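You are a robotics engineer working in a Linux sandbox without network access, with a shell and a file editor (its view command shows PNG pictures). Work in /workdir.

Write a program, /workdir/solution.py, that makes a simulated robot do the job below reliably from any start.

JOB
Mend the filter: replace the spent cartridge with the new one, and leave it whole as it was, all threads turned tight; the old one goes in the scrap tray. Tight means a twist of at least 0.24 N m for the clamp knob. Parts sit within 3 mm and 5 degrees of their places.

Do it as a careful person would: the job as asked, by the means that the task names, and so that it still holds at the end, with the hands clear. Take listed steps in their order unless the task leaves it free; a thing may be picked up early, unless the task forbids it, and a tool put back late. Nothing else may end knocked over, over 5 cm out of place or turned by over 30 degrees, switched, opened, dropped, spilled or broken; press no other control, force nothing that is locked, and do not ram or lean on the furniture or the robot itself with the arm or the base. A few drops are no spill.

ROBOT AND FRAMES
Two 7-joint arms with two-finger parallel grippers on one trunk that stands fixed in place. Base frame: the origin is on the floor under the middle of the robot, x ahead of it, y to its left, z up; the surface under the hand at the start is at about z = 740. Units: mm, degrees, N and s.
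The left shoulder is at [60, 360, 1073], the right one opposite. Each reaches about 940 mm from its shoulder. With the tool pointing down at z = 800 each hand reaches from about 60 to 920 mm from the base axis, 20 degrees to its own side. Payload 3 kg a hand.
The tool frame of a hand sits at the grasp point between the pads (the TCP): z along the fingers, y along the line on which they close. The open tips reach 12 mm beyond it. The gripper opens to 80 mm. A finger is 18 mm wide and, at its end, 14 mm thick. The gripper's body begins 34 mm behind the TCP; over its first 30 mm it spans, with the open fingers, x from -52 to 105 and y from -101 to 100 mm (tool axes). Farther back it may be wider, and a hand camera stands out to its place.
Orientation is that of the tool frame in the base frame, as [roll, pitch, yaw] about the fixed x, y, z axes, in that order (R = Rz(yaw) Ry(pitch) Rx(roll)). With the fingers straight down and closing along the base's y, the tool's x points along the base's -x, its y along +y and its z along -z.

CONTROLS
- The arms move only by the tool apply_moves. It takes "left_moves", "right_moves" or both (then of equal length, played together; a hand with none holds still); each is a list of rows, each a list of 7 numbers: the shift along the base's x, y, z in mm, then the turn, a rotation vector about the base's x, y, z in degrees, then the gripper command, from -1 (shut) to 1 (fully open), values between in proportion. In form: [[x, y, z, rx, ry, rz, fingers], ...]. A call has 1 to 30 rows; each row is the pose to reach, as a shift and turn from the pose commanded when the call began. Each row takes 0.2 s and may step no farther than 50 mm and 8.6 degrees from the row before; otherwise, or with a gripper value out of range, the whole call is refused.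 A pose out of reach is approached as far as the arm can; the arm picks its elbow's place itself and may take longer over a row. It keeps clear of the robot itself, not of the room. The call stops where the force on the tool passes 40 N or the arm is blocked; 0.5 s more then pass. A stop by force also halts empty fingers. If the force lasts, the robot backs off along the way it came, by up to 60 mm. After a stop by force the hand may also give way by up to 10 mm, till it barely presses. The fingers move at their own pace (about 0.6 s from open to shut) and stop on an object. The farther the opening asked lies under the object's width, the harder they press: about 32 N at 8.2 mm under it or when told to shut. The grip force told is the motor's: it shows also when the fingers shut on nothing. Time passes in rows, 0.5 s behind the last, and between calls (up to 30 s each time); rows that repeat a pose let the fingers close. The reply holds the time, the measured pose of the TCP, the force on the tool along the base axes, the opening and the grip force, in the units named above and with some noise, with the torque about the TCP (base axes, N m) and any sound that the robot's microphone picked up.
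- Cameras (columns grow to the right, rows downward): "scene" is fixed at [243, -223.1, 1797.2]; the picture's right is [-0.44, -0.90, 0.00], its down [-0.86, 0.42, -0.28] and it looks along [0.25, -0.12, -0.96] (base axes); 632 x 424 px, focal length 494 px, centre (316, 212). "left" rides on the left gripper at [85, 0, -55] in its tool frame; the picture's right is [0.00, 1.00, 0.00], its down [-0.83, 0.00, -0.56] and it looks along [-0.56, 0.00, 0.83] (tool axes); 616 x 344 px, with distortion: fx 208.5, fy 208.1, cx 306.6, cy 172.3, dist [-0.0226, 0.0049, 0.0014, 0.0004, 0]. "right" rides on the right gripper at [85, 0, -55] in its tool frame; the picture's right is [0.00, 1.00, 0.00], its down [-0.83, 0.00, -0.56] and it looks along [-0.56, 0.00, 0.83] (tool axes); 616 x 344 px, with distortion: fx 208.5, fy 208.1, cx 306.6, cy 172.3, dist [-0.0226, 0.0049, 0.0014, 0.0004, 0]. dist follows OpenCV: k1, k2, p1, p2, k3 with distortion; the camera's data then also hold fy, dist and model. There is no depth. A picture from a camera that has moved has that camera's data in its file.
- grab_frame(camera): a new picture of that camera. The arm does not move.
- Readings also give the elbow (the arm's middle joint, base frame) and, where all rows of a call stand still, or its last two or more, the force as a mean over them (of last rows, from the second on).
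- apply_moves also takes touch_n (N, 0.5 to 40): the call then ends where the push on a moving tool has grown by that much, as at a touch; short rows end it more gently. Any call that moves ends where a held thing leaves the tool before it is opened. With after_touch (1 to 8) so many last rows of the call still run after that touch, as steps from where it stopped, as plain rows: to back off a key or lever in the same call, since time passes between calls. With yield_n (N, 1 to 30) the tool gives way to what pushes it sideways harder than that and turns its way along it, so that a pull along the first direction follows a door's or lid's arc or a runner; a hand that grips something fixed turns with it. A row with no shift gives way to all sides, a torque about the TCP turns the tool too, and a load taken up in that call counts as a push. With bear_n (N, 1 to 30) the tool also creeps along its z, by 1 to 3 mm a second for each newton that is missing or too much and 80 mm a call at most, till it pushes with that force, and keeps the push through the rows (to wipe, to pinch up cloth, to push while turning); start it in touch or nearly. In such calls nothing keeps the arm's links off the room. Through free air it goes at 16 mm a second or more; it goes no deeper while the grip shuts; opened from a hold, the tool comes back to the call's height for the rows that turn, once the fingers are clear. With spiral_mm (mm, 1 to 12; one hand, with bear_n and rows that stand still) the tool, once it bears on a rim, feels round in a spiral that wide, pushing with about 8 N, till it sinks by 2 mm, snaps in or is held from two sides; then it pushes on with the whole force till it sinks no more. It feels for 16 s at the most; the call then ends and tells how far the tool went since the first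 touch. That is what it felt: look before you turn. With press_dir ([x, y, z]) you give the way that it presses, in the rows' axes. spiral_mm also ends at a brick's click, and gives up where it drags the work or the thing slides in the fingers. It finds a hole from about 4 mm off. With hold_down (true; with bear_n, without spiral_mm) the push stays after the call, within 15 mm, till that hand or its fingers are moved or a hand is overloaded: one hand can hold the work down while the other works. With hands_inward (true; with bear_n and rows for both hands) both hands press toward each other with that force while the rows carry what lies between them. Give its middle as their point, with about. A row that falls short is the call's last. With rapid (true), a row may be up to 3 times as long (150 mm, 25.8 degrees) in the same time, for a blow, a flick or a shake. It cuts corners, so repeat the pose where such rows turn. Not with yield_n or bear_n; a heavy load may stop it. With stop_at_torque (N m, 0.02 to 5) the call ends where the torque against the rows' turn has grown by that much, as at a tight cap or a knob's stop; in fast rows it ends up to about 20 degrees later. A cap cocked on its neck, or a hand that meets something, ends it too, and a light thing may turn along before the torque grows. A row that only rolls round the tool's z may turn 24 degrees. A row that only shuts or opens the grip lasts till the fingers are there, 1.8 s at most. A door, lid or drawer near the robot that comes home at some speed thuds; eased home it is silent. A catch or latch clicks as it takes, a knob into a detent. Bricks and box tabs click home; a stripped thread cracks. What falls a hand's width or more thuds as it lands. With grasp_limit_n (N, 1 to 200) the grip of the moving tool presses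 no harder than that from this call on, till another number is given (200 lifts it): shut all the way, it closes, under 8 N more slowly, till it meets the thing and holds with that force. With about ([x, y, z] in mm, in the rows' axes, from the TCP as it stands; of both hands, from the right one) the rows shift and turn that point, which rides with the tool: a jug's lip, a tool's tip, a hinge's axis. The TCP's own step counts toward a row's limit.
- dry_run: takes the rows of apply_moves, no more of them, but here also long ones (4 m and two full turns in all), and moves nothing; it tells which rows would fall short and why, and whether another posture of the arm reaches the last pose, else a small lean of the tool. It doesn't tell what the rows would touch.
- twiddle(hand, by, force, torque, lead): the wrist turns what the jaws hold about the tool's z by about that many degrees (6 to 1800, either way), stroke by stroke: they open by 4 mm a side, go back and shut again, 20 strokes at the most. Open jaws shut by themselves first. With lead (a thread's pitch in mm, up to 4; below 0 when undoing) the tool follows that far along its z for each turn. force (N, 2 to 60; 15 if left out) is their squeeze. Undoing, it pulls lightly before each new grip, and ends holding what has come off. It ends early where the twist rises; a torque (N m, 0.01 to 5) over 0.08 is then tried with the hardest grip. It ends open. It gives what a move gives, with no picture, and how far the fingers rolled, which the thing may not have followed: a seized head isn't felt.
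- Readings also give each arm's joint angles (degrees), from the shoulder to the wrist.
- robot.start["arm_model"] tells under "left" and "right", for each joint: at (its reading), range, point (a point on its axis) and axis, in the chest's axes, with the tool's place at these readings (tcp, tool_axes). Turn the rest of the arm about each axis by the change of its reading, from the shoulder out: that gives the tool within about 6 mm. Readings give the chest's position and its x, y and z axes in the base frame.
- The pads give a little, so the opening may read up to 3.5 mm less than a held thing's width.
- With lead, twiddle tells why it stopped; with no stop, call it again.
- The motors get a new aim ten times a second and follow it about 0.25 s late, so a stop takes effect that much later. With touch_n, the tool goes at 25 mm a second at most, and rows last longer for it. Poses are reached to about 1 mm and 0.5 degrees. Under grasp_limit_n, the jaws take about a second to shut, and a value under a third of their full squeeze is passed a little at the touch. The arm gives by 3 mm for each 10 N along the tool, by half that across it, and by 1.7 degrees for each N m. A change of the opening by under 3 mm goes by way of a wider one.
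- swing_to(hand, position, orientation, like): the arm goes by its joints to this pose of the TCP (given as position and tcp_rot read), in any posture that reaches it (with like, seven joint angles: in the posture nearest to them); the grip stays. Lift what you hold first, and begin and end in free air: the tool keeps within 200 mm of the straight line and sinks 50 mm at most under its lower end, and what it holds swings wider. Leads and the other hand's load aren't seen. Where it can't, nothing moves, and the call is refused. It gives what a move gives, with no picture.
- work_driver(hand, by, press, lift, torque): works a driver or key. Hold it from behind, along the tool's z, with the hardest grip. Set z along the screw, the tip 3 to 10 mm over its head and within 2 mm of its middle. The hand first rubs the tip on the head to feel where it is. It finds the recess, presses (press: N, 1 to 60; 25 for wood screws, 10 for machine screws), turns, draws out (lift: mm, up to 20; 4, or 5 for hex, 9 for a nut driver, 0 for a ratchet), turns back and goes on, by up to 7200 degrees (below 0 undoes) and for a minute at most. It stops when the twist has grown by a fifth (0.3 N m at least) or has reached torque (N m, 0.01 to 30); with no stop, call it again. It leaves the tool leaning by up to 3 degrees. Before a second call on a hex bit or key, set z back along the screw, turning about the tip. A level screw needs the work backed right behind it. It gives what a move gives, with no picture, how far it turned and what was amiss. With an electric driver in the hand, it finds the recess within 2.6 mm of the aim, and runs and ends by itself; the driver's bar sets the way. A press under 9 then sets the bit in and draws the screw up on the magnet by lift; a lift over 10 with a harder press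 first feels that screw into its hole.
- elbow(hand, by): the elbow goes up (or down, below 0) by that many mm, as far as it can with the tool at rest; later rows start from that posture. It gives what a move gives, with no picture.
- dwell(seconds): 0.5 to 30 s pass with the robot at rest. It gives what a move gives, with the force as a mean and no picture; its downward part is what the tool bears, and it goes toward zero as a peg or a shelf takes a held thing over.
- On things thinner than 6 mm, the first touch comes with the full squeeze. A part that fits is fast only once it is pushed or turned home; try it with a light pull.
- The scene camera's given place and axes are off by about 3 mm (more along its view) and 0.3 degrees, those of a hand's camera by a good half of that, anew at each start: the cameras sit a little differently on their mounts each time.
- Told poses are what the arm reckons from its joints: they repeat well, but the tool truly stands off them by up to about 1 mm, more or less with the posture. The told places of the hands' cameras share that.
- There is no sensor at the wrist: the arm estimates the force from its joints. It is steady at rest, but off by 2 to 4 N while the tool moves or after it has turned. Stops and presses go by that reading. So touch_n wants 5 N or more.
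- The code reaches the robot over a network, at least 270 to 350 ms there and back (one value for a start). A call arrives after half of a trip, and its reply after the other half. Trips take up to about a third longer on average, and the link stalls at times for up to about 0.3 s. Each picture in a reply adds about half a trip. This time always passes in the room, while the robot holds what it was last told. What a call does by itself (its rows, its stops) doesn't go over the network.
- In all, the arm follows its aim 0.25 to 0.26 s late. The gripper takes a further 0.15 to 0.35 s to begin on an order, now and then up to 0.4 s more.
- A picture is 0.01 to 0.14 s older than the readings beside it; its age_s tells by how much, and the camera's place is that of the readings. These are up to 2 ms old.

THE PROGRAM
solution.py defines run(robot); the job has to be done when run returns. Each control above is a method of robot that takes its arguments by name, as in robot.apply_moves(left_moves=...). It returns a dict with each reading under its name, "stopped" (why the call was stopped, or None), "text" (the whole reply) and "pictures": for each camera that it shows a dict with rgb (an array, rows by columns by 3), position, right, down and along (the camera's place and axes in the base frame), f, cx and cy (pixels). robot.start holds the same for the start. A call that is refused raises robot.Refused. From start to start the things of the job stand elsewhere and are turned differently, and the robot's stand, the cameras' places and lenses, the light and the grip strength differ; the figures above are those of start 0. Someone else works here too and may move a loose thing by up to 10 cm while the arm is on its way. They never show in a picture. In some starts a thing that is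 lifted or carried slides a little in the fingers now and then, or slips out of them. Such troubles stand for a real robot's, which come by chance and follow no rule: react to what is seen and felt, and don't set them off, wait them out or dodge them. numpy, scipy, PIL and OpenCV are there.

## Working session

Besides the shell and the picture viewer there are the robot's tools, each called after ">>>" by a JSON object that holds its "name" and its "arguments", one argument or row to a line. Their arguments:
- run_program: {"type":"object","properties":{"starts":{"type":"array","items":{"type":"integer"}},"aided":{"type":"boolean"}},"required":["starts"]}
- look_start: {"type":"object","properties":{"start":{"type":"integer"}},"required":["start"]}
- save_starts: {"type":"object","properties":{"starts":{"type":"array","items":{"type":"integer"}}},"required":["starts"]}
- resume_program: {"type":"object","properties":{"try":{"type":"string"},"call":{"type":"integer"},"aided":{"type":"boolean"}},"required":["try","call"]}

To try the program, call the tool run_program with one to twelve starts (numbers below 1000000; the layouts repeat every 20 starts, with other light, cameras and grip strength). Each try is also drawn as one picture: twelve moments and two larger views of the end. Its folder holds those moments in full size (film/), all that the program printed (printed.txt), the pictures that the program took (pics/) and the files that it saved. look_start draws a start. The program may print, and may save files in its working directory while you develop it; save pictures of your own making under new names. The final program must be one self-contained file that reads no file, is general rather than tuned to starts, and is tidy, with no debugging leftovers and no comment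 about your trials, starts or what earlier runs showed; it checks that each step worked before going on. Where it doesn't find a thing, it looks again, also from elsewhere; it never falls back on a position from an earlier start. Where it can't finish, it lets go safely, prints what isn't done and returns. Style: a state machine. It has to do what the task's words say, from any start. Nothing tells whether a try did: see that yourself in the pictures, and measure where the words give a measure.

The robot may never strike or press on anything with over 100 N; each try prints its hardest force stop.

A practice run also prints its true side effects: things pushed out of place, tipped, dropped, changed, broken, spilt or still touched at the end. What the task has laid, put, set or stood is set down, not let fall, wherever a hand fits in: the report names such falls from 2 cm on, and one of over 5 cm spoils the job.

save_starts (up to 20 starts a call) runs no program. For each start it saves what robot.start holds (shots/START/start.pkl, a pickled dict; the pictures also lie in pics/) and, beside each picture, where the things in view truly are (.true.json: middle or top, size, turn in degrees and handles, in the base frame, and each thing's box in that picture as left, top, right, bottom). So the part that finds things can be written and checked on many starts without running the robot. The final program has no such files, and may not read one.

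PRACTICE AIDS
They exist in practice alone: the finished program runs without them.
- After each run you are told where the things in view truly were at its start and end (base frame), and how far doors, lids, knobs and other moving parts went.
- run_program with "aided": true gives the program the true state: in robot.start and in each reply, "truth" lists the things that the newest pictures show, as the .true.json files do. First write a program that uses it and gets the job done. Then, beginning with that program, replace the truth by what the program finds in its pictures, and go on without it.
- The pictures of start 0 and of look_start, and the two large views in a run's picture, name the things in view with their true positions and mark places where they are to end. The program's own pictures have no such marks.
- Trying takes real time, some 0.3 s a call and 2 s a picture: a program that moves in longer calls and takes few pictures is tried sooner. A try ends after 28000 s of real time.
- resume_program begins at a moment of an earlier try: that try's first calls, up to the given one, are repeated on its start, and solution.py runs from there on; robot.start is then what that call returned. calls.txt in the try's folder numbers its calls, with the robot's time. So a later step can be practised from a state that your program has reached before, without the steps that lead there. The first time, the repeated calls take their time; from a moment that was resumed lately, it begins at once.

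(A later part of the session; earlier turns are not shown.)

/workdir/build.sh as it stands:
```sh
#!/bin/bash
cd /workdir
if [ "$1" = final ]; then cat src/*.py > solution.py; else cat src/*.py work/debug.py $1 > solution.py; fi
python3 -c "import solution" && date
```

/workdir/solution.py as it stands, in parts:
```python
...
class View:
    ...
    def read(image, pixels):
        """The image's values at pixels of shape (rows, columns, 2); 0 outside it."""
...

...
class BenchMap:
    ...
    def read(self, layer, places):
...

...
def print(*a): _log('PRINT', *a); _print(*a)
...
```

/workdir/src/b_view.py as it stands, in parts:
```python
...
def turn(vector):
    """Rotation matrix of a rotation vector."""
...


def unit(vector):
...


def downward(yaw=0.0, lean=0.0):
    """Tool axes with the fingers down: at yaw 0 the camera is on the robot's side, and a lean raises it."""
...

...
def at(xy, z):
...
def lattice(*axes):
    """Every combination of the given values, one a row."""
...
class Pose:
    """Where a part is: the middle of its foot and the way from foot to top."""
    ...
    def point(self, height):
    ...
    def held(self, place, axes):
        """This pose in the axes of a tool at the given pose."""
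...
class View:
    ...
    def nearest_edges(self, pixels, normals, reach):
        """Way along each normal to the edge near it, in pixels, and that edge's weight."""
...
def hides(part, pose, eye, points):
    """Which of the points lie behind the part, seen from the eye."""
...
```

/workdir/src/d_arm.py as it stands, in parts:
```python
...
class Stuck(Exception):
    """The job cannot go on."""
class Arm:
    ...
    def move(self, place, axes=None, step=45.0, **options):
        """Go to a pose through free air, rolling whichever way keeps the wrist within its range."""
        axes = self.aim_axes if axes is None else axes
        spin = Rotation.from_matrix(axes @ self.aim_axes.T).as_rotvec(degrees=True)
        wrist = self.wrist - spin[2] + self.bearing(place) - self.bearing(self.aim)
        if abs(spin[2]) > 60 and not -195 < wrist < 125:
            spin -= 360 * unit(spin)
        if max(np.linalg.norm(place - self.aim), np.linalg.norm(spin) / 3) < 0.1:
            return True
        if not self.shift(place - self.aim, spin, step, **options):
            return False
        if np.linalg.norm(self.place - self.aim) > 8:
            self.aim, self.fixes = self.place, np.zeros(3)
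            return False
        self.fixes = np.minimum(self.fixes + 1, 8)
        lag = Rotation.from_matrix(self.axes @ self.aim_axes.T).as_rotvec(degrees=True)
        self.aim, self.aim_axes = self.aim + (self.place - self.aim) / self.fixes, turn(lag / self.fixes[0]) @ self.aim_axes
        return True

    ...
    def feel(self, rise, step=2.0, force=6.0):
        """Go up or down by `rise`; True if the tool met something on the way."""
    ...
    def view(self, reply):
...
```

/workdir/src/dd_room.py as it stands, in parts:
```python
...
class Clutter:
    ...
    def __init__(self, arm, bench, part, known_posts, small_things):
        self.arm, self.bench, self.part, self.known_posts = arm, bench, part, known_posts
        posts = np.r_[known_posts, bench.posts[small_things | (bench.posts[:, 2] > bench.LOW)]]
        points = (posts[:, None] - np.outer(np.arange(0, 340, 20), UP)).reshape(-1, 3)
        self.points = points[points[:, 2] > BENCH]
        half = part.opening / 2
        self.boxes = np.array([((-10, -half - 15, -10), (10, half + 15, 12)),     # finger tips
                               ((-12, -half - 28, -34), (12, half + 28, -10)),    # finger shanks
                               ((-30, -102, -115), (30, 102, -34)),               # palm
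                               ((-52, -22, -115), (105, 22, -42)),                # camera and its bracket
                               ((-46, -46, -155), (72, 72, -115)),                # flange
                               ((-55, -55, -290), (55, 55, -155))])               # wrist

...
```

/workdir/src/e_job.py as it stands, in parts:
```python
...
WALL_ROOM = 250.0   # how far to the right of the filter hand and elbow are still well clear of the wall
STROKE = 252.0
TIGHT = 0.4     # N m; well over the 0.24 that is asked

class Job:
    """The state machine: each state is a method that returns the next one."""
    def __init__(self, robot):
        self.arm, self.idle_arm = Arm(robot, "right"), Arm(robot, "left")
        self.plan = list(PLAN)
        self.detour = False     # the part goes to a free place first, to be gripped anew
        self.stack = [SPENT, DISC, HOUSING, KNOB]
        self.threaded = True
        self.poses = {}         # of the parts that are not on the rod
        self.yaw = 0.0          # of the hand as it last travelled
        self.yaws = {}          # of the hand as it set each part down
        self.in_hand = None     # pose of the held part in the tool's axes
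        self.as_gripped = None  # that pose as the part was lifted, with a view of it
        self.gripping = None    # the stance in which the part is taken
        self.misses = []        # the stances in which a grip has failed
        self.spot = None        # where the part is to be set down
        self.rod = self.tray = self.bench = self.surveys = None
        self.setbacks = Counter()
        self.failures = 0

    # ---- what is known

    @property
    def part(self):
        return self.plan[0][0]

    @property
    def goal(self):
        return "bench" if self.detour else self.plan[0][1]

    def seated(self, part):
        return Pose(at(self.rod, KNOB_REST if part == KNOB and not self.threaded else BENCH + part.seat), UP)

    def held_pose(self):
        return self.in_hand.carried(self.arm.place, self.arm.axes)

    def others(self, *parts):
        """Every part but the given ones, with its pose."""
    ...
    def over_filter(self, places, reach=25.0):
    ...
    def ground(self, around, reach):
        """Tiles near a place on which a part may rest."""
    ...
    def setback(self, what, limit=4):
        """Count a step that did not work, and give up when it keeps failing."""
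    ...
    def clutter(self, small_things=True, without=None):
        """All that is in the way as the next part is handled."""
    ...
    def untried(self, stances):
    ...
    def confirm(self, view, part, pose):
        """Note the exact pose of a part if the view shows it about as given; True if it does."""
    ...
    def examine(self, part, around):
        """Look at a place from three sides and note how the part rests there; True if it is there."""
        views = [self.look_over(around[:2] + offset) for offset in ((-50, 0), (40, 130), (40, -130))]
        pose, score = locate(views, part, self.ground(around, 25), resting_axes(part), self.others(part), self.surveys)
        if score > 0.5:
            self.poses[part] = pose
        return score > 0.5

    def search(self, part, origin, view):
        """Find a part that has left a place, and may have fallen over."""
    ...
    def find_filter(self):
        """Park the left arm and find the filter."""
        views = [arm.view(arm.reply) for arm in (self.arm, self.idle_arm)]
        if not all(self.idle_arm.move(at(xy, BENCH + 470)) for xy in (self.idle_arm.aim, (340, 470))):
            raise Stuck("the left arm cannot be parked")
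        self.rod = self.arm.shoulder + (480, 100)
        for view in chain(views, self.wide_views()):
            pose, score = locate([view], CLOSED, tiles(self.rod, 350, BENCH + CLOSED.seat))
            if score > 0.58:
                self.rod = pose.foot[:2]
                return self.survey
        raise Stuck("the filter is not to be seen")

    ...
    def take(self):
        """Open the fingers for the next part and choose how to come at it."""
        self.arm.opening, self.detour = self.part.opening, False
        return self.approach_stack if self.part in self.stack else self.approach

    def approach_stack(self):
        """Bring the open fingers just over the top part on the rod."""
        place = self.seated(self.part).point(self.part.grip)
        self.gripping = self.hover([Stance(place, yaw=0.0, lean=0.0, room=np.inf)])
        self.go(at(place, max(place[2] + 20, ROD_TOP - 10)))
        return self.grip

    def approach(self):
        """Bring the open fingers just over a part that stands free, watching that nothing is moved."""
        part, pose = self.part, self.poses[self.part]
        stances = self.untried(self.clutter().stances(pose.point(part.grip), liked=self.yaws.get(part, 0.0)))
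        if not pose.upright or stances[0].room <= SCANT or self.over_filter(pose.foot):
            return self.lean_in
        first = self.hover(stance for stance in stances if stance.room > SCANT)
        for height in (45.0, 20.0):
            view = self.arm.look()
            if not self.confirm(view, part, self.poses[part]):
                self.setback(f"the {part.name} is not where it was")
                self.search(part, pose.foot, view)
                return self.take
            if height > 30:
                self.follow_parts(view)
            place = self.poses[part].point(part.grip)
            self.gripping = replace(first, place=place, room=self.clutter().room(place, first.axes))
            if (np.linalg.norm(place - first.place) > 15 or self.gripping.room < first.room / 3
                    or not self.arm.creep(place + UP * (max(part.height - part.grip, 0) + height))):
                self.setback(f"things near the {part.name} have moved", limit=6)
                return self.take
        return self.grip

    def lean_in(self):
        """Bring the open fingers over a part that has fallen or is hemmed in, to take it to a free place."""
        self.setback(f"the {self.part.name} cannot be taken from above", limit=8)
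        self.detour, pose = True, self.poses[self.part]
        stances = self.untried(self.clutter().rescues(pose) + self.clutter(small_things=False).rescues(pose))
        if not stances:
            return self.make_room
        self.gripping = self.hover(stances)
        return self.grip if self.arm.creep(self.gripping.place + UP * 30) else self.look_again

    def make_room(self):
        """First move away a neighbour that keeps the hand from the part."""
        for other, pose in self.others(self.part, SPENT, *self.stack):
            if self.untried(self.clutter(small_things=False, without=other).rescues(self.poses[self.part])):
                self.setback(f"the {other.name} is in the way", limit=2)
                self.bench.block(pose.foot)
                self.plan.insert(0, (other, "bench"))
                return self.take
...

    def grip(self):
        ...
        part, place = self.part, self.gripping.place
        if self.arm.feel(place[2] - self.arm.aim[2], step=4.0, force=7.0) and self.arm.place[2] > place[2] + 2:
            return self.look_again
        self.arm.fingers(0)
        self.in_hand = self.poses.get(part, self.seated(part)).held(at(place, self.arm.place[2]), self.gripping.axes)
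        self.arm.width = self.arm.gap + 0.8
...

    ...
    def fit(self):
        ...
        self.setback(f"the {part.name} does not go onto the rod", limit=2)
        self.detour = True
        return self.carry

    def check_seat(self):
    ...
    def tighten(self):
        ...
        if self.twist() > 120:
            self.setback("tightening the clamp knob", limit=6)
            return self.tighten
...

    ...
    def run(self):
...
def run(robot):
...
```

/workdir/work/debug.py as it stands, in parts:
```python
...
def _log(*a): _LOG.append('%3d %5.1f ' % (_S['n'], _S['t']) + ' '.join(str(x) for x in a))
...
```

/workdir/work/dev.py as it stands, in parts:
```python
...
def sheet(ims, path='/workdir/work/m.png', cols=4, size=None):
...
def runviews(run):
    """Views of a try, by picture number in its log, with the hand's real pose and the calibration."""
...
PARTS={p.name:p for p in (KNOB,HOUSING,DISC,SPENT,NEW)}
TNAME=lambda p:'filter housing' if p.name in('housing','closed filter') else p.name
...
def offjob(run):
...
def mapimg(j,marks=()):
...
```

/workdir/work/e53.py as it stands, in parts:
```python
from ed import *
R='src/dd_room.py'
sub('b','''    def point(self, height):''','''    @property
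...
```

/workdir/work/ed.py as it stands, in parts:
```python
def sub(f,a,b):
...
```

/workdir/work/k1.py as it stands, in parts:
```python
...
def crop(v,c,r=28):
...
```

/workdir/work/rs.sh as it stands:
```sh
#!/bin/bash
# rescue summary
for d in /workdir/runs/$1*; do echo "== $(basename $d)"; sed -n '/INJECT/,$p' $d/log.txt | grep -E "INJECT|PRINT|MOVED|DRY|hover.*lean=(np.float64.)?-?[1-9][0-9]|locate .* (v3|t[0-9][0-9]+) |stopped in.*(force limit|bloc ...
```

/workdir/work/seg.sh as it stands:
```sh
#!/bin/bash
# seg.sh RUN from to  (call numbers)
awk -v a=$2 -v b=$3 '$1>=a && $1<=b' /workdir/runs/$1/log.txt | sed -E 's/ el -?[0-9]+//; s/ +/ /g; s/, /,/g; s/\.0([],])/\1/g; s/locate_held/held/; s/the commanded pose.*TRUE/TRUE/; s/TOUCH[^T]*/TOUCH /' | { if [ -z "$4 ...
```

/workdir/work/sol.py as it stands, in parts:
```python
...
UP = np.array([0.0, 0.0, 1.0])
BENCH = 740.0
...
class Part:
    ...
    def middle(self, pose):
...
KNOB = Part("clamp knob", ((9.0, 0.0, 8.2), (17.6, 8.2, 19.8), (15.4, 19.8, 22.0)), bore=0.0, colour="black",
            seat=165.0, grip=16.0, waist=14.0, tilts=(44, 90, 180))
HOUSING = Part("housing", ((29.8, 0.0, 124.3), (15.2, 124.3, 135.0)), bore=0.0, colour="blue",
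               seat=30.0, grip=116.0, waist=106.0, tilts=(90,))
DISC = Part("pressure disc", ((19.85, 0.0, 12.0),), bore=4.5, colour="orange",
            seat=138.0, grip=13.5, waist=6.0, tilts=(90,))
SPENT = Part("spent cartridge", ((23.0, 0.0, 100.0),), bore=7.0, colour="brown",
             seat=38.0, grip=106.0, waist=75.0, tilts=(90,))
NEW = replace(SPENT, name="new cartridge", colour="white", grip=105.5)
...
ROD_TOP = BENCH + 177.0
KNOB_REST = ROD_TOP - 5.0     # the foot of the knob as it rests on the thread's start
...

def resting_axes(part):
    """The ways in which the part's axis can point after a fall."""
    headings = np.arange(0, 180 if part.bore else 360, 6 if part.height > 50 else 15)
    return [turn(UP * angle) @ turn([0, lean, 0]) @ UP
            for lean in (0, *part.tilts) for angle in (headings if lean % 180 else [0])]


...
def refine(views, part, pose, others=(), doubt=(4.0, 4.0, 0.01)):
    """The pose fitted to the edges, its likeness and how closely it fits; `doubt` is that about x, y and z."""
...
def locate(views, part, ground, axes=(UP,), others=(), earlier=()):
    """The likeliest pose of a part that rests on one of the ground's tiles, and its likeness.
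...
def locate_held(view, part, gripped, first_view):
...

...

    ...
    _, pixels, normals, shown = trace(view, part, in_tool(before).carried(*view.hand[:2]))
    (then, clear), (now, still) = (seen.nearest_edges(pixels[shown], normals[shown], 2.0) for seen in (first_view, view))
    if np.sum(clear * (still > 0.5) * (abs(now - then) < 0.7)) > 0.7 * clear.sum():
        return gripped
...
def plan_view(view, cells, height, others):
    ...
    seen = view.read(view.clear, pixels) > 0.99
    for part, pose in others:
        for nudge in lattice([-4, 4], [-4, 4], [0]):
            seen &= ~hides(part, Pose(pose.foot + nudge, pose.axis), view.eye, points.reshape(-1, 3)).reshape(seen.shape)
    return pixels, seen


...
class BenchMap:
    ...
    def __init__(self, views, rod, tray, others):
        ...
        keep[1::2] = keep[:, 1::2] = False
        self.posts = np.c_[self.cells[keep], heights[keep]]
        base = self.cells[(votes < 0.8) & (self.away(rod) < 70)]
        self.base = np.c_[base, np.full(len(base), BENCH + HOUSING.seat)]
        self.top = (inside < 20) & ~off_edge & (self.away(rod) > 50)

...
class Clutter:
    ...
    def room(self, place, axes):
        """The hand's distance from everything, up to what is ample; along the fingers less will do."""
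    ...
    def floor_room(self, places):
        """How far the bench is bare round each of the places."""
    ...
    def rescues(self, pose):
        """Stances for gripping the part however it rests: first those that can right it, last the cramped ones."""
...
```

```bash
cd /workdir && ./build.sh final && awk 'length>120 {print FILENAME": "FNR": "length}' src/*.py; python3 -m pyflakes solution.py 2>&1 | head; python3 - <<'EOF'
import ast,re
s=open('/workdir/solution.py').read(); t=ast.parse(s)
names={n.name for n in ast.walk(t) if isinstance(n,(ast.FunctionDef,ast.ClassDef))}|{x.id for n in t.body if isinstance(n,ast.Assign) for x in ast.walk(n.targets[0]) if isinstance(x,ast.Name)}|{a.asname or a.name for n in t.body if isinstance(n,(ast.Import,ast.ImportFrom)) for a in n.names}|{n.attr for n in ast.walk(t) if isinstance(n,ast.Attribute) and isinstance(n.ctx,ast.Store)}
print([n for n in names if len(re.findall(r'\b'+n+r'\b',s))<2])
EOF
```

```text
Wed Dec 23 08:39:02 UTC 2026
src/c_find.py: 112: 121
src/c_find.py: 134: 121
src/d_arm.py: 105: 124
python3.13: No module named pyflakes
[]
```

```bash
cd /workdir/work && cat > e55.py <<'EOF'
from ed import *
sub('c','''    (then, clear), (now, still) = (seen.nearest_edges(pixels[shown], normals[shown], 2.0) for seen in (first_view, view))
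''','''    then, clear = first_view.nearest_edges(pixels[shown], normals[shown], 2.0)
    now, still = view.nearest_edges(pixels[shown], normals[shown], 2.0)
''')
sub('c','''    for part, pose in others:
        for nudge in lattice([-4, 4], [-4, 4], [0]):
            seen &= ~hides(part, Pose(pose.foot + nudge, pose.axis), view.eye, points.reshape(-1, 3)).reshape(seen.shape)
''','''    for (part, pose), nudge in product(others, lattice([-4, 4], [-4, 4], [0])):
        seen &= ~hides(part, Pose(pose.foot + nudge, pose.axis), view.eye, points.reshape(-1, 3)).reshape(seen.shape)
''')
sub('d','''        self.aim, self.aim_axes = self.aim + (self.place - self.aim) / self.fixes, turn(lag / self.fixes[0]) @ self.aim_axes
''','''        self.aim = self.aim + (self.place - self.aim) / self.fixes
        self.aim_axes = turn(lag / self.fixes[0]) @ self.aim_axes
''')
sub('e','''        if not all(self.idle_arm.move(at(xy, BENCH + 470)) for xy in (self.idle_arm.aim, (340, 470))):
            raise Stuck("the left arm cannot be parked")
        self.rod = self.arm.shoulder + (480, 100)
''','''        if not all(self.idle_arm.move(at(xy, PARKING[2])) for xy in (self.idle_arm.aim, PARKING)):
            raise Stuck("the left arm cannot be parked")
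''')
sub('e','''        self.rod = self.tray = self.bench = self.surveys = None
''','''        self.rod = self.arm.shoulder + (480, 100)   # till the filter is found, the middle of the arm's reach
        self.tray = self.bench = self.surveys = None
''')
sub('e','''STROKE = 252.0
''','''PARKING = np.array([340.0, 470.0, BENCH + 470.0])   # of the left hand
STROKE = 252.0
''')
sub('e','self.setback("tightening the clamp knob", limit=6)','self.setback("the clamp knob still turned", limit=6)')
EOF
python3 e55.py; ls x_*; cat > x_perch.py <<'EOF'

def _run(robot):
    rng = np.random.default_rng(int(abs(sum(robot.start['pictures']['right']['rgb'][::7, ::7].astype(int).ravel()))))
    todo = [(HOUSING, 'rod'), (HOUSING, 'bench'), (NEW, 'rod')]
    class R:
        start = robot.start; Refused = robot.Refused
        def __getattr__(s, n): return getattr(robot, n)
        def apply_moves(s, **kw):
            a = job.arm
            rows = np.array(kw.get('right_moves', [[0] * 7]))
            if a.load == HOUSING and not job.detour and job.plan[0] in todo and job.over_filter(a.place) and job.held_pose().foot[2] > ROD_TOP:
                todo.remove(job.plan[0])
                ang = rng.uniform(0, 6.28); d = [5 * np.cos(ang), 5 * np.sin(ang), ROD_TOP - 10 - job.held_pose().foot[2], *rng.uniform(-2.5, 2.5, 2), 0]
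                _log('INJECT', a.load.name, d)
                robot.apply_moves(right_moves=[[*map(float, d), -1]] * 3 + [[*map(float, d), 0.8]] * 5)
                return robot.apply_moves(right_moves=[[0, 0, 20, 0, 0, 0, -1]] * 6)
            if a.load == NEW and not job.detour and job.plan[0] in todo and job.held_pose().foot[2] > ROD_TOP:
                todo.remove(job.plan[0])
                # lay it beside the housing
                cl = job.clutter(); h = job.poses[HOUSING].foot; best = None
                for k in range(3000):
                    ang, hd = rng.uniform(0, 360, 2); r = rng.uniform(60, 100)
                    mid = at(h, BENCH + 23) + turn(UP * ang) @ [r, 0, 0]; ax = turn(UP * hd) @ [1., 0, 0]
                    pose = Pose(mid - 50 * ax, ax)
                    if cl.floor_room(pose.point(np.array([[-15.], [25], [50], [75], [115]]))).min() < 28 or cl.rescues(pose): continue
                    axes = turn(np.cross(UP, ax) * 32) @ a.axes
                    place = at(pose.foot - 19 * ax, BENCH + 16) - axes @ job.in_hand.foot
                    if cl.room(place, axes) > 4: best = place, axes; break
                _log('INJECT', a.load.name, best and (mid, hd))
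                if best:
                    a.move(at(place, a.aim[2]), axes); a.move(place, step=15.0)
                    robot.apply_moves(right_moves=[[0, 0, 0, 0, 0, 0, 0.6]] * 4 + [[0, 0, 30 * k, 0, 0, 0, 0.6] for k in range(1, 7)])
                    return robot.apply_moves(right_moves=[[0, 0, 20, 0, 0, 0, -1]] * 6)
            return robot.apply_moves(**kw)
    job = Job(R()); job.run()
EOF
cd ..; ./build.sh work/x_perch.py
```

```text
x_drop.py
x_probe.py
x_shape.py
x_slip.py
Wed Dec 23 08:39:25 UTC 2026
```

>>> {"name": "run_program", "arguments": {
  "starts": [46,51,57,59],
  "aided": true
}}

```text
start 46: the program ran to its end; ended at 359 s after 178 calls; force stops 0; side effects: none; picture: runs/024_start46/film.png
truly, at the start (base frame, mm): new cartridge middle [557.0, -36.0, 790.0], turned -136.0 degrees; filter housing middle [590.0, -185.0, 837.0], turned -90.0 degrees; clamp knob middle [590.0, -185.0, 916.0], turned -90.0 degrees; scrap tray top [564.0, -371.0, 744.0], turned 65.0 degrees; scrap tray middle [564.0, -371.0, 757.0], turned -115.0 degrees
truly, at the end (base frame, mm): new cartridge middle [705.0, -155.0, 790.0], turned -139.0 degrees; filter housing middle [694.0, -65.0, 807.0], turned -90.0 degrees; clamp knob middle [711.0, -321.0, 751.0], turned 167.0 degrees; spent cartridge middle [560.0, -371.0, 794.0], turned -90.0 degrees; scrap tray top [564.0, -371.0, 744.0], turned 65.0 degrees; water filter leaflet middle [893.0, -340.0, 873.0], turned -92.0 degrees; tap bonnet middle [660.0, 114.0, 755.0], turned 90.0 degrees; brass collar middle [595.0, 114.0, 746.0], turned 90.0 degrees; scrap tray middle [564.0, -371.0, 757.0], turned -115.0 degrees; seal ring middle [530.0, 114.0, 744.0], turned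 90.0 degrees
the housing slipped out of the fingers
the new cartridge slipped out of the fingers
the arm was stopped in free air
the arm was stopped in free air
the arm was stopped in free air
cannot go on: the arm was stopped in free air
not done: new cartridge to the rod; pressure disc to the rod; housing to the rod; clamp knob to the rod

start 51: the program ran to its end; ended at 366 s after 149 calls; force stops 0; side effects: none; picture: runs/024_start51/film.png
truly, at the start (base frame, mm): new cartridge middle [612.0, -85.0, 790.0], turned -118.0 degrees; filter housing middle [640.0, -235.0, 837.0], turned -90.0 degrees; clamp knob middle [640.0, -235.0, 916.0], turned -90.0 degrees; scrap tray top [569.0, -392.0, 744.0], turned 125.0 degrees; scrap tray middle [569.0, -392.0, 757.0], turned -55.0 degrees; ball washer middle [515.0, 64.0, 745.0], turned 90.0 degrees
truly, at the end (base frame, mm): new cartridge middle [612.0, -85.0, 790.0], turned -118.0 degrees; filter housing middle [638.0, -234.0, 863.0], turned -106.0 degrees; clamp knob middle [521.0, -243.0, 751.0], turned 173.0 degrees; spent cartridge middle [640.0, -235.0, 828.0], turned -90.0 degrees; scrap tray top [569.0, -392.0, 744.0], turned 125.0 degrees; water filter leaflet middle [826.0, -379.0, 873.0], turned -95.0 degrees; scrap tray middle [569.0, -392.0, 757.0], turned -55.0 degrees
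the housing slipped out of the fingers
cannot go on: the housing is not to be seen
not done: housing to the bench; pressure disc to the bench; spent cartridge to the tray; new cartridge to the rod; pressure disc to the rod; housing to the rod; clamp knob to the rod

start 57: the program ran to its end; ended at 260 s after 112 calls; force stops 0; side effects: none; picture: runs/024_start57/film.png
truly, at the start (base frame, mm): new cartridge middle [363.0, -29.0, 790.0], turned -54.0 degrees; filter housing middle [440.0, -135.0, 837.0], turned -90.0 degrees; clamp knob middle [440.0, -135.0, 916.0], turned -90.0 degrees; scrap tray top [355.0, -325.0, 744.0], turned 62.0 degrees; brass collar middle [445.0, 164.0, 746.0], turned 90.0 degrees; seal ring middle [380.0, 164.0, 744.0], turned 90.0 degrees; tap bonnet middle [510.0, 164.0, 755.0], turned 90.0 degrees; ball washer middle [315.0, 164.0, 745.0], turned 90.0 degrees; brass collar middle [445.0, 222.0, 746.0], turned 90.0 degrees; seal ring middle [380.0, 222.0, 744.0], turned 90.0 degrees; tap bonnet middle [510.0, 222.0, 755.0], turned 90.0 degrees; ball washer middle [315.0, 222.0, 745.0], turned 90.0 degrees; scrap tray middle [355.0, -325.0, 757.0], turned -118.0 degrees; brass collar middle [445.0, 280.0, 746.0], turned 90.0 degrees; seal ring middle [380.0, 280.0, 744.0], turned 90.0 degrees; tap bonnet middle [510.0, 280.0, 755.0], turned 90.0 degrees
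truly, at the end (base frame, mm): new cartridge middle [363.0, -29.0, 790.0], turned -54.0 degrees; filter housing middle [439.0, -135.0, 863.0], turned -86.0 degrees; clamp knob middle [544.0, -271.0, 751.0], turned -179.0 degrees; spent cartridge middle [441.0, -135.0, 828.0], turned -90.0 degrees; scrap tray top [355.0, -325.0, 744.0], turned 62.0 degrees; scrap tray middle [355.0, -325.0, 757.0], turned -118.0 degrees; water filter leaflet middle [738.0, -282.0, 873.0], turned -84.0 degrees
the housing slipped out of the fingers
the housing cannot be taken from above
cannot go on: the hand has no room to take the housing
not done: housing to the bench; pressure disc to the bench; spent cartridge to the tray; new cartridge to the rod; pressure disc to the rod; housing to the rod; clamp knob to the rod

start 59: the program ran to its end; ended at 426 s after 168 calls; force stops 0; side effects: none; picture: runs/024_start59/film.png
truly, at the start (base frame, mm): new cartridge middle [520.0, -115.0, 790.0], turned -132.0 degrees; filter housing middle [540.0, -335.0, 837.0], turned -90.0 degrees; clamp knob middle [540.0, -335.0, 916.0], turned -90.0 degrees; scrap tray top [505.0, -543.0, 744.0], turned 80.0 degrees; scrap tray middle [505.0, -543.0, 757.0], turned -100.0 degrees; ball washer middle [415.0, -36.0, 745.0], turned 90.0 degrees; ball washer middle [415.0, 22.0, 745.0], turned 90.0 degrees
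truly, at the end (base frame, mm): new cartridge middle [520.0, -115.0, 790.0], turned -132.0 degrees; filter housing middle [540.0, -335.0, 837.0], turned -90.0 degrees; clamp knob middle [693.0, -404.0, 751.0], turned 116.0 degrees; scrap tray top [505.0, -543.0, 744.0], turned 80.0 degrees; water filter leaflet middle [797.0, -478.0, 873.0], turned -99.0 degrees; scrap tray middle [505.0, -543.0, 757.0], turned -100.0 degrees; blue badge middle [460.0, 545.0, 785.0], turned -90.0 degrees
the clamp knob slipped out of the fingers
the clamp knob cannot be taken from above
the fingers did not get hold of the clamp knob
the clamp knob cannot be taken from above
the fingers did not get hold of the clamp knob
the clamp knob cannot be taken from above
the fingers did not get hold of the clamp knob
the clamp knob cannot be taken from above
cannot go on: the hand has no room to take the clamp knob
not done: clamp knob to the bench; housing to the bench; pressure disc to the bench; spent cartridge to the tray; new cartridge to the rod; pressure disc to the rod; housing to the rod; clamp knob to the rod
```

```bash
cd /workdir && W=170 work/rs.sh 024_start51 9; n=$(grep "stopped in free" runs/024_start46/log.txt | head -1 | awk '{print $1}'); W=260 work/seg.sh 024_start46 $((n-2)) $((n+1)) q | grep -vE "pic #"; sed -n '/slipped/,$p' runs/024_start59/log.txt | grep -E "hover|locate .* v3|stopped" | sed -E 's/ q \[.*el -?[0-9]+//; s/ +/ /g; s/np.float64//g; s/array//; s/(\.[0-9])[0-9]+/\1/g; s/Stance//' | cut -c1-170 | head -9; grep -B5 "slipped" runs/024_start59/log.txt | sed -E 's/ q \[.*el -?[0-9]+//; s/ +/ /g' | cut -c1-200
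```

```text
== 024_start51
 98 199.9 INJECT housing [(4.9), (0.3), (-38.3), (2.2), (-1.1), 0]
101 206.8 PRINT the housing slipped out of the fingers
105 210.3 locate housing v1 t743 -> [ 633.2 -231.4 862.5 ] tilt 0 hd 0 0.5 TRUE [638.0, -234.0, 863.0] foot 793.0 tilt 6 cpu 14
111 232.6 locate housing v3 t9 -> [ 634.3 -232.0 862.5 ] tilt 0 hd 0 0.4 TRUE [638.0, -234.0, 863.0] foot 793.0 tilt 6 cpu 9
113 246.1 locate housing v1 t739 -> [ 678.1 -273.1 807.5 ] tilt 0 hd 0 0.6 TRUE [638.0, -234.0, 863.0] foot 793.0 tilt 6 cpu 9
119 264.8 locate housing v3 t9 -> [ 648.0 -250.2 807.5 ] tilt 0 hd 0 0.1 TRUE [638.0, -234.0, 863.0] foot 793.0 tilt 6 cpu 6
121 274.0 locate housing v1 t734 -> [ 677.9 -203.3 807.5 ] tilt 0 hd 0 0.6 TRUE [638.0, -234.0, 863.0] foot 793.0 tilt 6 cpu 10
127 292.8 locate housing v3 t9 -> [ 668.7 -234.4 807.5 ] tilt 0 hd 0 0.2 TRUE [638.0, -234.0, 863.0] foot 793.0 tilt 6 cpu 8
129 304.4 locate housing v1 t730 -> [ 697.2 -222.3 769.8 ] tilt 90 hd 85 0.3 TRUE [638.0, -234.0, 863.0] foot 793.0 tilt 6 cpu 5
168 345.1 mv 6 r [737.6,-128.7,937.4] [-164.8,-18.5,177.3] F [1.7,0.4,0.4] gap 0.0 28.7 q [23,69,-7,26,-1,108,19] TRUE [705,-155,790] foot 740.0 tilt 0
168 345.1 STATE recover ('new cartridge','rod')
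169 347.1 mv 1 r [737.7,-128.7,937.3] [-164.8,-18.5,177.3] F [1.7,0.6,0.3] gap 60.8 0.1 q [23,69,-7,26,-1,108,19] 
169 347.1 PRINT the new cartridge slipped out of the fingers
170 348.2 mv 3 r [737.7,-128.7,937.3] [-164.8,-18.5,177.3] F [1.7,0.7,0.4] gap 60.8 0.1 q [23,69,-7,26,-1,108,19] 
170 348.2 PRINT the arm was stopped in free air
171 349.3 mv 1 r [736.2,-129.1,955.9] [-164.5,-18.1,177.2] F [0.6,0.6,-0.9] gap 60.8 0.1 q [23,67,-7,26,-2,109,19] 
113 243.8 locate clamp knob v3 t9 -> [ 693.2 -405.2 751. ] tilt 0 hd 0 0.8 TRUE [693.0, -404.0, 751.0] foot 740.0 tilt 0 cpu 9
115 256.9 hover (place=([ 693.2, -405.2 , 759. ]), yaw=(0.0), lean=0, room=2.0, righting=np.False_)
118 267.9 mv 8 r [693.7, -405.5, 764.9] [179.9, 0.4, 179.9] F [0.6, 1.9, -0.2] gap 49.6 0.0 stopped in row 8 TOUCH lies on the row's line, as far along as the tool got 
128 292.3 locate clamp knob v3 t9 -> [ 693.0 -404.8 751. ] tilt 0 hd 0 0.8 TRUE [693.0, -404.0, 751.0] foot 740.0 tilt 0 cpu 7
132 305.7 hover (place=([ 690.1, -406.4, 759. ]), yaw=(15.0), lean=-32, room=2.0, righting=np.False_)
135 317.1 mv 8 r [693.0, -407.9, 788.1] [179.9, 32.5, -165.3] F [0.7, 1.7, 3.4] gap 49.6 0.1 the right wrist leant on something, up to 33 N | stops so far: 1 | stopped in
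146 343.4 locate clamp knob v3 t9 -> [ 693.1 -404.9 751. ] tilt 0 hd 0 0.8 TRUE [693.0, -404.0, 751.0] foot 740.0 tilt 0 cpu 6
150 363.9 hover (place=([ 690.1, -406.2, 759. ]), yaw=(195.0), lean=32, room=2.0, righting=np.False_)
153 376.4 mv 8 r [690.6, -406.7, 766.8] [-179.9, -32.0, 14.9] F [0.7, 0.2, 0.6] gap 49.8 0.1 stops so far: 1 | stopped in row 8 TOUCH lies on the row's line, as far along
100 204.9 pic #7 
101 206.8 mv 3 r [541.8, -336.1, 961.8] [-180.0, 0.3, -13.9] F [0.9, 0.1, -1.2] gap 0.0 21.9 TRUE [592.0, -339.0, 899.0] foot 886.0 tilt 174
101 206.8 STATE recover ('clamp knob', 'bench')
102 208.2 mv 1 r [541.8, -336.2, 961.4] [-180.0, 0.3, -13.9] F [-0.2, 0.2, -0.8] gap 49.6 0.2 heard: thud 
102 208.2 MOVED clamp knob [ 592. -339. 899.] -> [ 693. -404. 751.] 0
102 208.2 PRINT the clamp knob slipped out of the fingers
```

```bash
cd /workdir/work && cat > e56.py <<'EOF'
from ed import *
sub('c','''def resting_axes(part):
    """The ways in which the part's axis can point after a fall."""''','''def resting_axes(part, on_rod=False):
    """The ways in which the part's axis can point after a fall."""''')
sub('c','for lean in (0, *part.tilts) for angle','for lean in ((0, 5) if on_rod else (0, *part.tilts)) for angle')
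sub('e','''        pose, score = locate(views, part, self.ground(around, 25), resting_axes(part), self.others(part), self.surveys)
''','''        axes = resting_axes(part, on_rod=self.over_filter(around))
        pose, score = locate(views, part, self.ground(around, 25), axes, self.others(part), self.surveys)
''')
sub('e','''    def seated(self, part):''','''    @property
    def pose(self):
        """Where the next part rests."""
        return self.poses.get(self.part, self.seated(self.part))

    def seated(self, part):''')
sub('e','''        self.arm.opening, self.detour = self.part.opening, False
        return self.approach_stack if self.part in self.stack else self.approach
''','''        on_rod = self.over_filter(self.pose.foot)
        self.arm.opening, self.detour = self.part.opening, on_rod and self.part not in self.stack
        return self.approach_stack if on_rod else self.approach
''')
sub('e','place = self.seated(self.part).point(self.part.grip)','place = self.pose.point(self.part.grip)')
sub('e','part, pose = self.part, self.poses[self.part]','part, pose = self.part, self.pose')
sub('e',' or self.over_filter(pose.foot):',':')
sub('e','if not self.confirm(view, part, self.poses[part]):\n                self.setback','if not self.confirm(view, part, self.pose):\n                self.setback')
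sub('e','place = self.poses[part].point(part.grip)','place = self.pose.point(part.grip)')
sub('e','''        self.detour, pose = True, self.poses[self.part]
        stances = self.untried(self.clutter().rescues(pose) + self.clutter(small_things=False).rescues(pose))
''','''        self.detour = True
        stances = self.untried(self.clutter().rescues(self.pose) + self.clutter(small_things=False).rescues(self.pose))
''')
sub('e','.rescues(self.poses[self.part])):','.rescues(self.pose)):')
sub('e','''        if self.arm.feel(place[2] - self.arm.aim[2], step=4.0, force=7.0) and self.arm.place[2] > place[2] + 2:
''','''        self.arm.feel(place[2] - self.arm.aim[2], step=4.0, force=7.0)
        if self.arm.place[2] > place[2] + (7 if self.detour else 2):
''')
sub('e','self.in_hand = self.poses.get(part, self.seated(part)).held(','self.in_hand = self.pose.held(')
sub('work/x_perch.py',"if cl.room(place, axes) > 4:","if cl.room(place, axes) > 4 and axes[:2, 2] @ unit(place[:2] - a.shoulder) < 0.2:")
sub('work/x_perch.py',"* 32) @ a.axes","* 38) @ a.axes")
sub('work/x_perch.py',"0.6]] * 4 +","1]] * 8 +")
sub('work/x_perch.py',"BENCH + 16)","BENCH + 17)")
sub('work/x_perch.py',"axes = turn(np.cross(UP, ax) * 38) @ a.axes","axes = turn(np.cross(UP, ax) * 38) @ downward((hd + 90) % 180 - 90)")
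EOF
python3 e56.py; cd ..; ./build.sh work/x_perch.py
```

```text
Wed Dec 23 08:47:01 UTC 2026
```

>>> {"name": "run_program", "arguments": {
  "starts": [46,51,57,59],
  "aided": true
}}

```text
start 46: the program ran to its end; ended at 930 s after 373 calls; force stops 0; side effects: none; picture: runs/025_start46/film.png
truly, at the start (base frame, mm): new cartridge middle [557.0, -36.0, 790.0], turned -136.0 degrees; filter housing middle [590.0, -185.0, 837.0], turned -90.0 degrees; clamp knob middle [590.0, -185.0, 916.0], turned -90.0 degrees; scrap tray top [564.0, -371.0, 744.0], turned 65.0 degrees; scrap tray middle [564.0, -371.0, 757.0], turned -115.0 degrees
truly, at the end (base frame, mm): new cartridge middle [590.0, -184.0, 828.0], turned -71.0 degrees; filter housing middle [590.0, -184.0, 837.0], turned -83.0 degrees; clamp knob middle [590.0, -185.0, 916.0], turned 148.0 degrees; spent cartridge middle [559.0, -371.0, 794.0], turned -91.0 degrees; scrap tray top [564.0, -371.0, 744.0], turned 65.0 degrees; scrap tray middle [564.0, -371.0, 757.0], turned -115.0 degrees; water filter leaflet middle [893.0, -340.0, 873.0], turned -92.0 degrees
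the housing slipped out of the fingers
the new cartridge slipped out of the fingers
the housing slipped out of the fingers
the clamp knob still turned
done

start 51: the program ran to its end; ended at 1035 s after 413 calls; force stops 0; side effects: none; picture: runs/025_start51/film.png
truly, at the start (base frame, mm): new cartridge middle [612.0, -85.0, 790.0], turned -118.0 degrees; filter housing middle [640.0, -235.0, 837.0], turned -90.0 degrees; clamp knob middle [640.0, -235.0, 916.0], turned -90.0 degrees; scrap tray top [569.0, -392.0, 744.0], turned 125.0 degrees; scrap tray middle [569.0, -392.0, 757.0], turned -55.0 degrees; ball washer middle [515.0, 64.0, 745.0], turned 90.0 degrees
truly, at the end (base frame, mm): new cartridge middle [639.0, -234.0, 828.0], turned -131.0 degrees; filter housing middle [640.0, -234.0, 837.0], turned -117.0 degrees; clamp knob middle [640.0, -235.0, 916.0], turned 149.0 degrees; spent cartridge middle [567.0, -393.0, 794.0], turned -90.0 degrees; scrap tray top [569.0, -392.0, 744.0], turned 125.0 degrees; scrap tray middle [569.0, -392.0, 757.0], turned -55.0 degrees; water filter leaflet middle [826.0, -379.0, 873.0], turned -95.0 degrees
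the housing slipped out of the fingers
the new cartridge slipped out of the fingers
the new cartridge cannot be taken from above
the new cartridge cannot be taken from above
the housing slipped out of the fingers
the clamp knob still turned
done

start 57: the program ran to its end; ended at 858 s after 350 calls; force stops 0; side effects: none; picture: runs/025_start57/film.png
truly, at the start (base frame, mm): new cartridge middle [363.0, -29.0, 790.0], turned -54.0 degrees; filter housing middle [440.0, -135.0, 837.0], turned -90.0 degrees; clamp knob middle [440.0, -135.0, 916.0], turned -90.0 degrees; scrap tray top [355.0, -325.0, 744.0], turned 62.0 degrees; brass collar middle [445.0, 164.0, 746.0], turned 90.0 degrees; seal ring middle [380.0, 164.0, 744.0], turned 90.0 degrees; tap bonnet middle [510.0, 164.0, 755.0], turned 90.0 degrees; ball washer middle [315.0, 164.0, 745.0], turned 90.0 degrees; brass collar middle [445.0, 222.0, 746.0], turned 90.0 degrees; seal ring middle [380.0, 222.0, 744.0], turned 90.0 degrees; tap bonnet middle [510.0, 222.0, 755.0], turned 90.0 degrees; ball washer middle [315.0, 222.0, 745.0], turned 90.0 degrees; scrap tray middle [355.0, -325.0, 757.0], turned -118.0 degrees; brass collar middle [445.0, 280.0, 746.0], turned 90.0 degrees; seal ring middle [380.0, 280.0, 744.0], turned 90.0 degrees; tap bonnet middle [510.0, 280.0, 755.0], turned 90.0 degrees
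truly, at the end (base frame, mm): new cartridge middle [441.0, -135.0, 828.0], turned 90.0 degrees; filter housing middle [443.0, -135.0, 863.0], turned -96.0 degrees; clamp knob middle [544.0, -272.0, 751.0], turned -178.0 degrees; spent cartridge middle [353.0, -326.0, 794.0], turned -91.0 degrees; scrap tray top [355.0, -325.0, 744.0], turned 62.0 degrees; scrap tray middle [355.0, -325.0, 757.0], turned -118.0 degrees; water filter leaflet middle [738.0, -282.0, 873.0], turned -84.0 degrees
the housing slipped out of the fingers
the new cartridge slipped out of the fingers
the new cartridge cannot be taken from above
the new cartridge cannot be taken from above
the housing slipped out of the fingers
the fingers did not get hold of the housing
the fingers did not get hold of the housing
the fingers did not get hold of the housing
the fingers did not get hold of the housing
the fingers did not get hold of the housing
cannot go on: the fingers did not get hold of the housing
not done: housing to the rod; clamp knob to the rod

start 59: the program ran to its end; ended at 490 s after 201 calls; force stops 0; side effects: none; picture: runs/025_start59/film.png
truly, at the start (base frame, mm): new cartridge middle [520.0, -115.0, 790.0], turned -132.0 degrees; filter housing middle [540.0, -335.0, 837.0], turned -90.0 degrees; clamp knob middle [540.0, -335.0, 916.0], turned -90.0 degrees; scrap tray top [505.0, -543.0, 744.0], turned 80.0 degrees; scrap tray middle [505.0, -543.0, 757.0], turned -100.0 degrees; ball washer middle [415.0, -36.0, 745.0], turned 90.0 degrees; ball washer middle [415.0, 22.0, 745.0], turned 90.0 degrees
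truly, at the end (base frame, mm): new cartridge middle [649.0, -136.0, 763.0], turned -140.0 degrees; pressure disc middle [468.0, -424.0, 746.0], turned -28.0 degrees; filter housing middle [645.0, -215.0, 807.0], turned -109.0 degrees; clamp knob middle [452.0, -214.0, 751.0], turned 142.0 degrees; spent cartridge middle [497.0, -545.0, 794.0], turned -91.0 degrees; scrap tray top [505.0, -543.0, 744.0], turned 80.0 degrees; water filter leaflet middle [795.0, -478.0, 873.0], turned -99.0 degrees; tap bonnet middle [610.0, -36.0, 755.0], turned 90.0 degrees; brass collar middle [545.0, -36.0, 746.0], turned 90.0 degrees; seal ring middle [480.0, -36.0, 744.0], turned 90.0 degrees; tap bonnet middle [610.0, 22.0, 755.0], turned 90.0 degrees; blue badge middle [460.0, 545.0, 785.0], turned -90.0 degrees; drip grille middle [702.0, -3.0, 751.0], turned -90.0 degrees; scrap tray middle [505.0, -543.0, 757.0], turned -100.0 degrees
the housing slipped out of the fingers
the new cartridge slipped out of the fingers
the new cartridge cannot be taken from above
cannot go on: the hand has no room to take the new cartridge
not done: new cartridge to the rod; pressure disc to the rod; housing to the rod; clamp knob to the rod
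```

```bash
cd /workdir && n=$(grep "did not get hold" runs/025_start57/log.txt | head -1 | awk '{print $1}'); W=170 work/seg.sh 025_start57 $((n-7)) $((n)) | grep -vE "pic #|STATE"; grep -E "locate .* v3" runs/025_start59/log.txt | tail -1 | cut -c1-150; cd work; cat > p3.py <<'EOF'
from dev import *
j=offjob('025_start59'); j.stack=[]; j.misses=[]; j.plan=[(NEW,'rod')]
ax=turn(UP*130)@[1.,0,0]
j.poses={KNOB:Pose(at((452,-214),740),UP),HOUSING:Pose(at((645,-215),740),UP),DISC:Pose(at((468,-423),740),UP),SPENT:Pose(at((499,-545),744),UP)}
j.poses[NEW]=Pose(np.array([649,-136,763])-50*ax,ax)
for w in (None,HOUSING):
    c=j.clutter(False,w)
    print(w and w.name,[(s.place.round(),round(s.yaw),s.lean,round(s.room),bool(s.righting)) for s in c.rescues(j.poses[NEW])][:4])
sheet([mapimg(j,[np.array([649,-136])])],cols=1)
EOF
python3 p3.py
```

```text
324 820.5 mv 6 r [439.9,-140.5,1043] [-178.2,-1.5,179.9] F [-0.3,2,-4.3] gap 0.0 31.4 stops so far: 3 TRUE [440,-135,863] foot 794.0 tilt 4
325 822.3 mv 1 r [439.9,-140.6,1043] [-178.2,-1.5,179.9] F [-0.4,2.1,-4.2] gap 74.4 0.0 stops so far: 3 
325 822.3 PRINT the housing slipped out of the fingers
326 824.0 mv 4 r [440.5,-135.5,957.1] [-179.9,-0.3,179.9] F [1,1.2,-1.7] gap 74.4 0.0 stops so far: 3 
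327 824.0 seat_error 0.9092847649150144
328 825.7 mv 1 r [440.4,-135.7,957.2] [179.6,0,-179.6] F [0,1.4,-2.8] gap 74.4 0.0 stops so far: 3 
329 826.8 mv 1 r [440.5,-135.7,957.3] [179.7,0,-179.6] F [0.1,1.2,-3.1] gap 74.4 0.1 stops so far: 3 
329 826.8 hover Stance(place=array([ 440.16,-135.39,886. ]),yaw=0,lean=0,room=inf,righting=False)
330 828.0 mv 2 r [440.4,-135.2,906.9] [179.7,0,-179.6] F [-0.9,0.6,-2.3] gap 74.4 0.0 stops so far: 3 
331 829.9 mv 6 r [440.3,-135,896.7] [179.7,0,-179.6] F [2.2,-1.1,3.2] gap 74.4 0.1 stops so far: 3 | stopped in row 5 TOUCH 
331 829.9 PRINT the fingers did not get hold of the housing
199 482.4   locate new cartridge v3 t9 -> [ 648.63 -136.4   763.  ] tilt 90 hd 129 0.67 TRUE [649.0, -136.0, 763.0] foot 731.0 tilt 90 cpu 4
None []
housing []
```

```bash
cd /workdir/work && cat > p6.py <<'EOF'
from dev import *
from collections import defaultdict
R=defaultdict(list)
for d in sorted(glob.glob('/workdir/runs/02[1-5]*')+glob.glob('/workdir/runs/01[679]*')):
    L=open(d+'/log.txt').read(); V=runviews(os.path.basename(d)+'/'); T=json.load(open(d+'/truths.json'))
    rod=np.array(re.search(r'CAL \[(.*?)\]',L)[1].split(),float)
    for l in L.split('\n'):
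        m=re.search(r"STATE (\w+) \('(.*?)'",l)
        if m: st,part=m[1],PARTS[m[2]]
        m=re.search(r'pic #(\d+)',l)
        if m: k=int(m[1])
        if 'seat_error' in l:
            seat=Pose(at(rod,KNOB_REST if part==KNOB and st=='recover' else BENCH+part.seat),UP)
            p,sc,sh=refine([V(k)],part,seat,doubt=(.2,.2,3.))
            t=[t for t in T[k-1] if t['name']==TNAME(part)]
            ok=bool(t) and np.linalg.norm(t[0]['centre']-part.middle(seat))<4
            R[part.name,bool(ok)].append((round(float(sc),2),round(float(sh),2)))
for k,v in sorted(R.items()): print(k,len(v),sorted(v)[:5] if k[1] else sorted(v)[-5:], min(x[1] for x in v) if k[1] else max(x[1] for x in v))
EOF
python3 p6.py
```

```text
('clamp knob', False) 4 [(0.05, 0.05), (0.1, 0.08), (0.12, 0.08), (0.14, 0.1)] 0.1
('clamp knob', True) 35 [(0.63, 0.52), (0.64, 0.51), (0.65, 0.57), (0.66, 0.53), (0.66, 0.54)] 0.51
('housing', False) 11 [(0.28, 0.2), (0.33, 0.26), (0.35, 0.24), (0.4, 0.3), (0.44, 0.32)] 0.32
('housing', True) 38 [(0.71, 0.63), (0.72, 0.51), (0.72, 0.68), (0.73, 0.63), (0.73, 0.64)] 0.51
('new cartridge', True) 42 [(0.76, 0.69), (0.77, 0.75), (0.78, 0.71), (0.78, 0.75), (0.78, 0.77)] 0.69
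('pressure disc', False) 4 [(0.0, 0.3), (0.0, 0.3), (0.0, 0.35), (0.0, 0.4)] 0.4
('pressure disc', True) 37 [(0.69, 0.6), (0.7, 0.56), (0.7, 0.56), (0.7, 0.57), (0.7, 0.6)] 0.56
('spent cartridge', True) 1 [(0.71, 0.65)] 0.65
```

View /workdir/work/m.png

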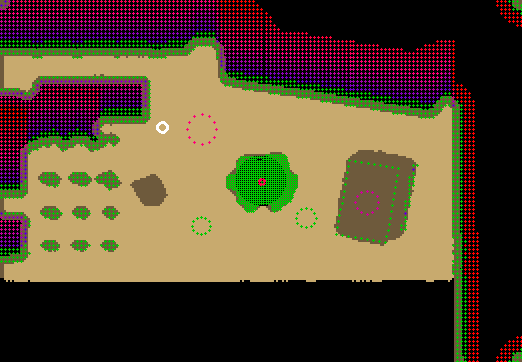

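```bash
cd /workdir/work && python3 -c "
from ed import *
sub('e','if score > 0.4 else np.inf','if score > 0.5 else np.inf')"; python3 -c "
from PIL import Image
im=Image.open('/workdir/runs/025_start59/film.png'); im.crop((0,600,1280,1000)).resize((960,300)).save('/workdir/work/m2.png')"
```

```text
(no output)
```

View /workdir/work/m2.png

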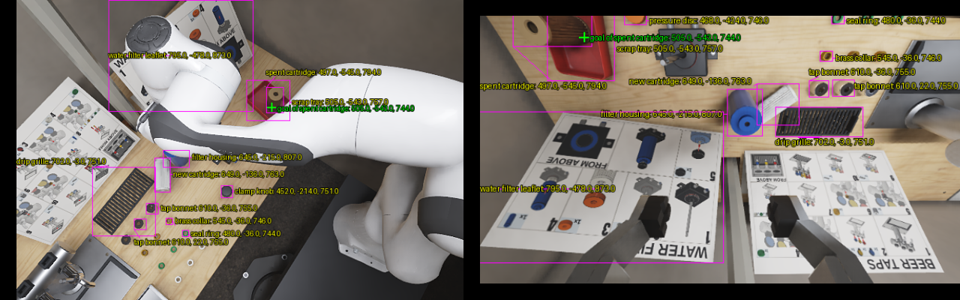

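```bash
cd /workdir/work && cat > e57.py <<'EOF'
from ed import *
sub('c','''        self.posts = np.c_[self.cells[keep], heights[keep]]
''','''        self.posts = np.c_[self.cells[keep], heights[keep]]
        self.tall = ((heights > self.LOW) & (np.cumsum(bare[::-1], 0)[::-1] < 5))[keep]    # no bench shows behind them
''')
sub('src/dd_room.py','small_things | (bench.posts[:, 2] > bench.LOW)','small_things | bench.tall')
EOF
python3 e57.py; python3 p3.py; cd ..; ./build.sh work/x_perch.py
```

```text
None [(array([ 631., -115.,  767.]), -50, -32, 25, True), (array([ 630., -114.,  766.]), 130, 50, 25, True), (array([ 632., -116.,  768.]), -50, -16, 25, False), (array([ 633., -117.,  768.]), -50, 0, 15, False)]
housing [(array([ 631., -115.,  767.]), -50, -32, 25, True), (array([ 630., -114.,  766.]), 130, 50, 25, True), (array([ 633., -117.,  768.]), -50, 0, 25, False), (array([ 649., -136.,  768.]), -50, 0, 25, False)]
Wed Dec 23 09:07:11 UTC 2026
```

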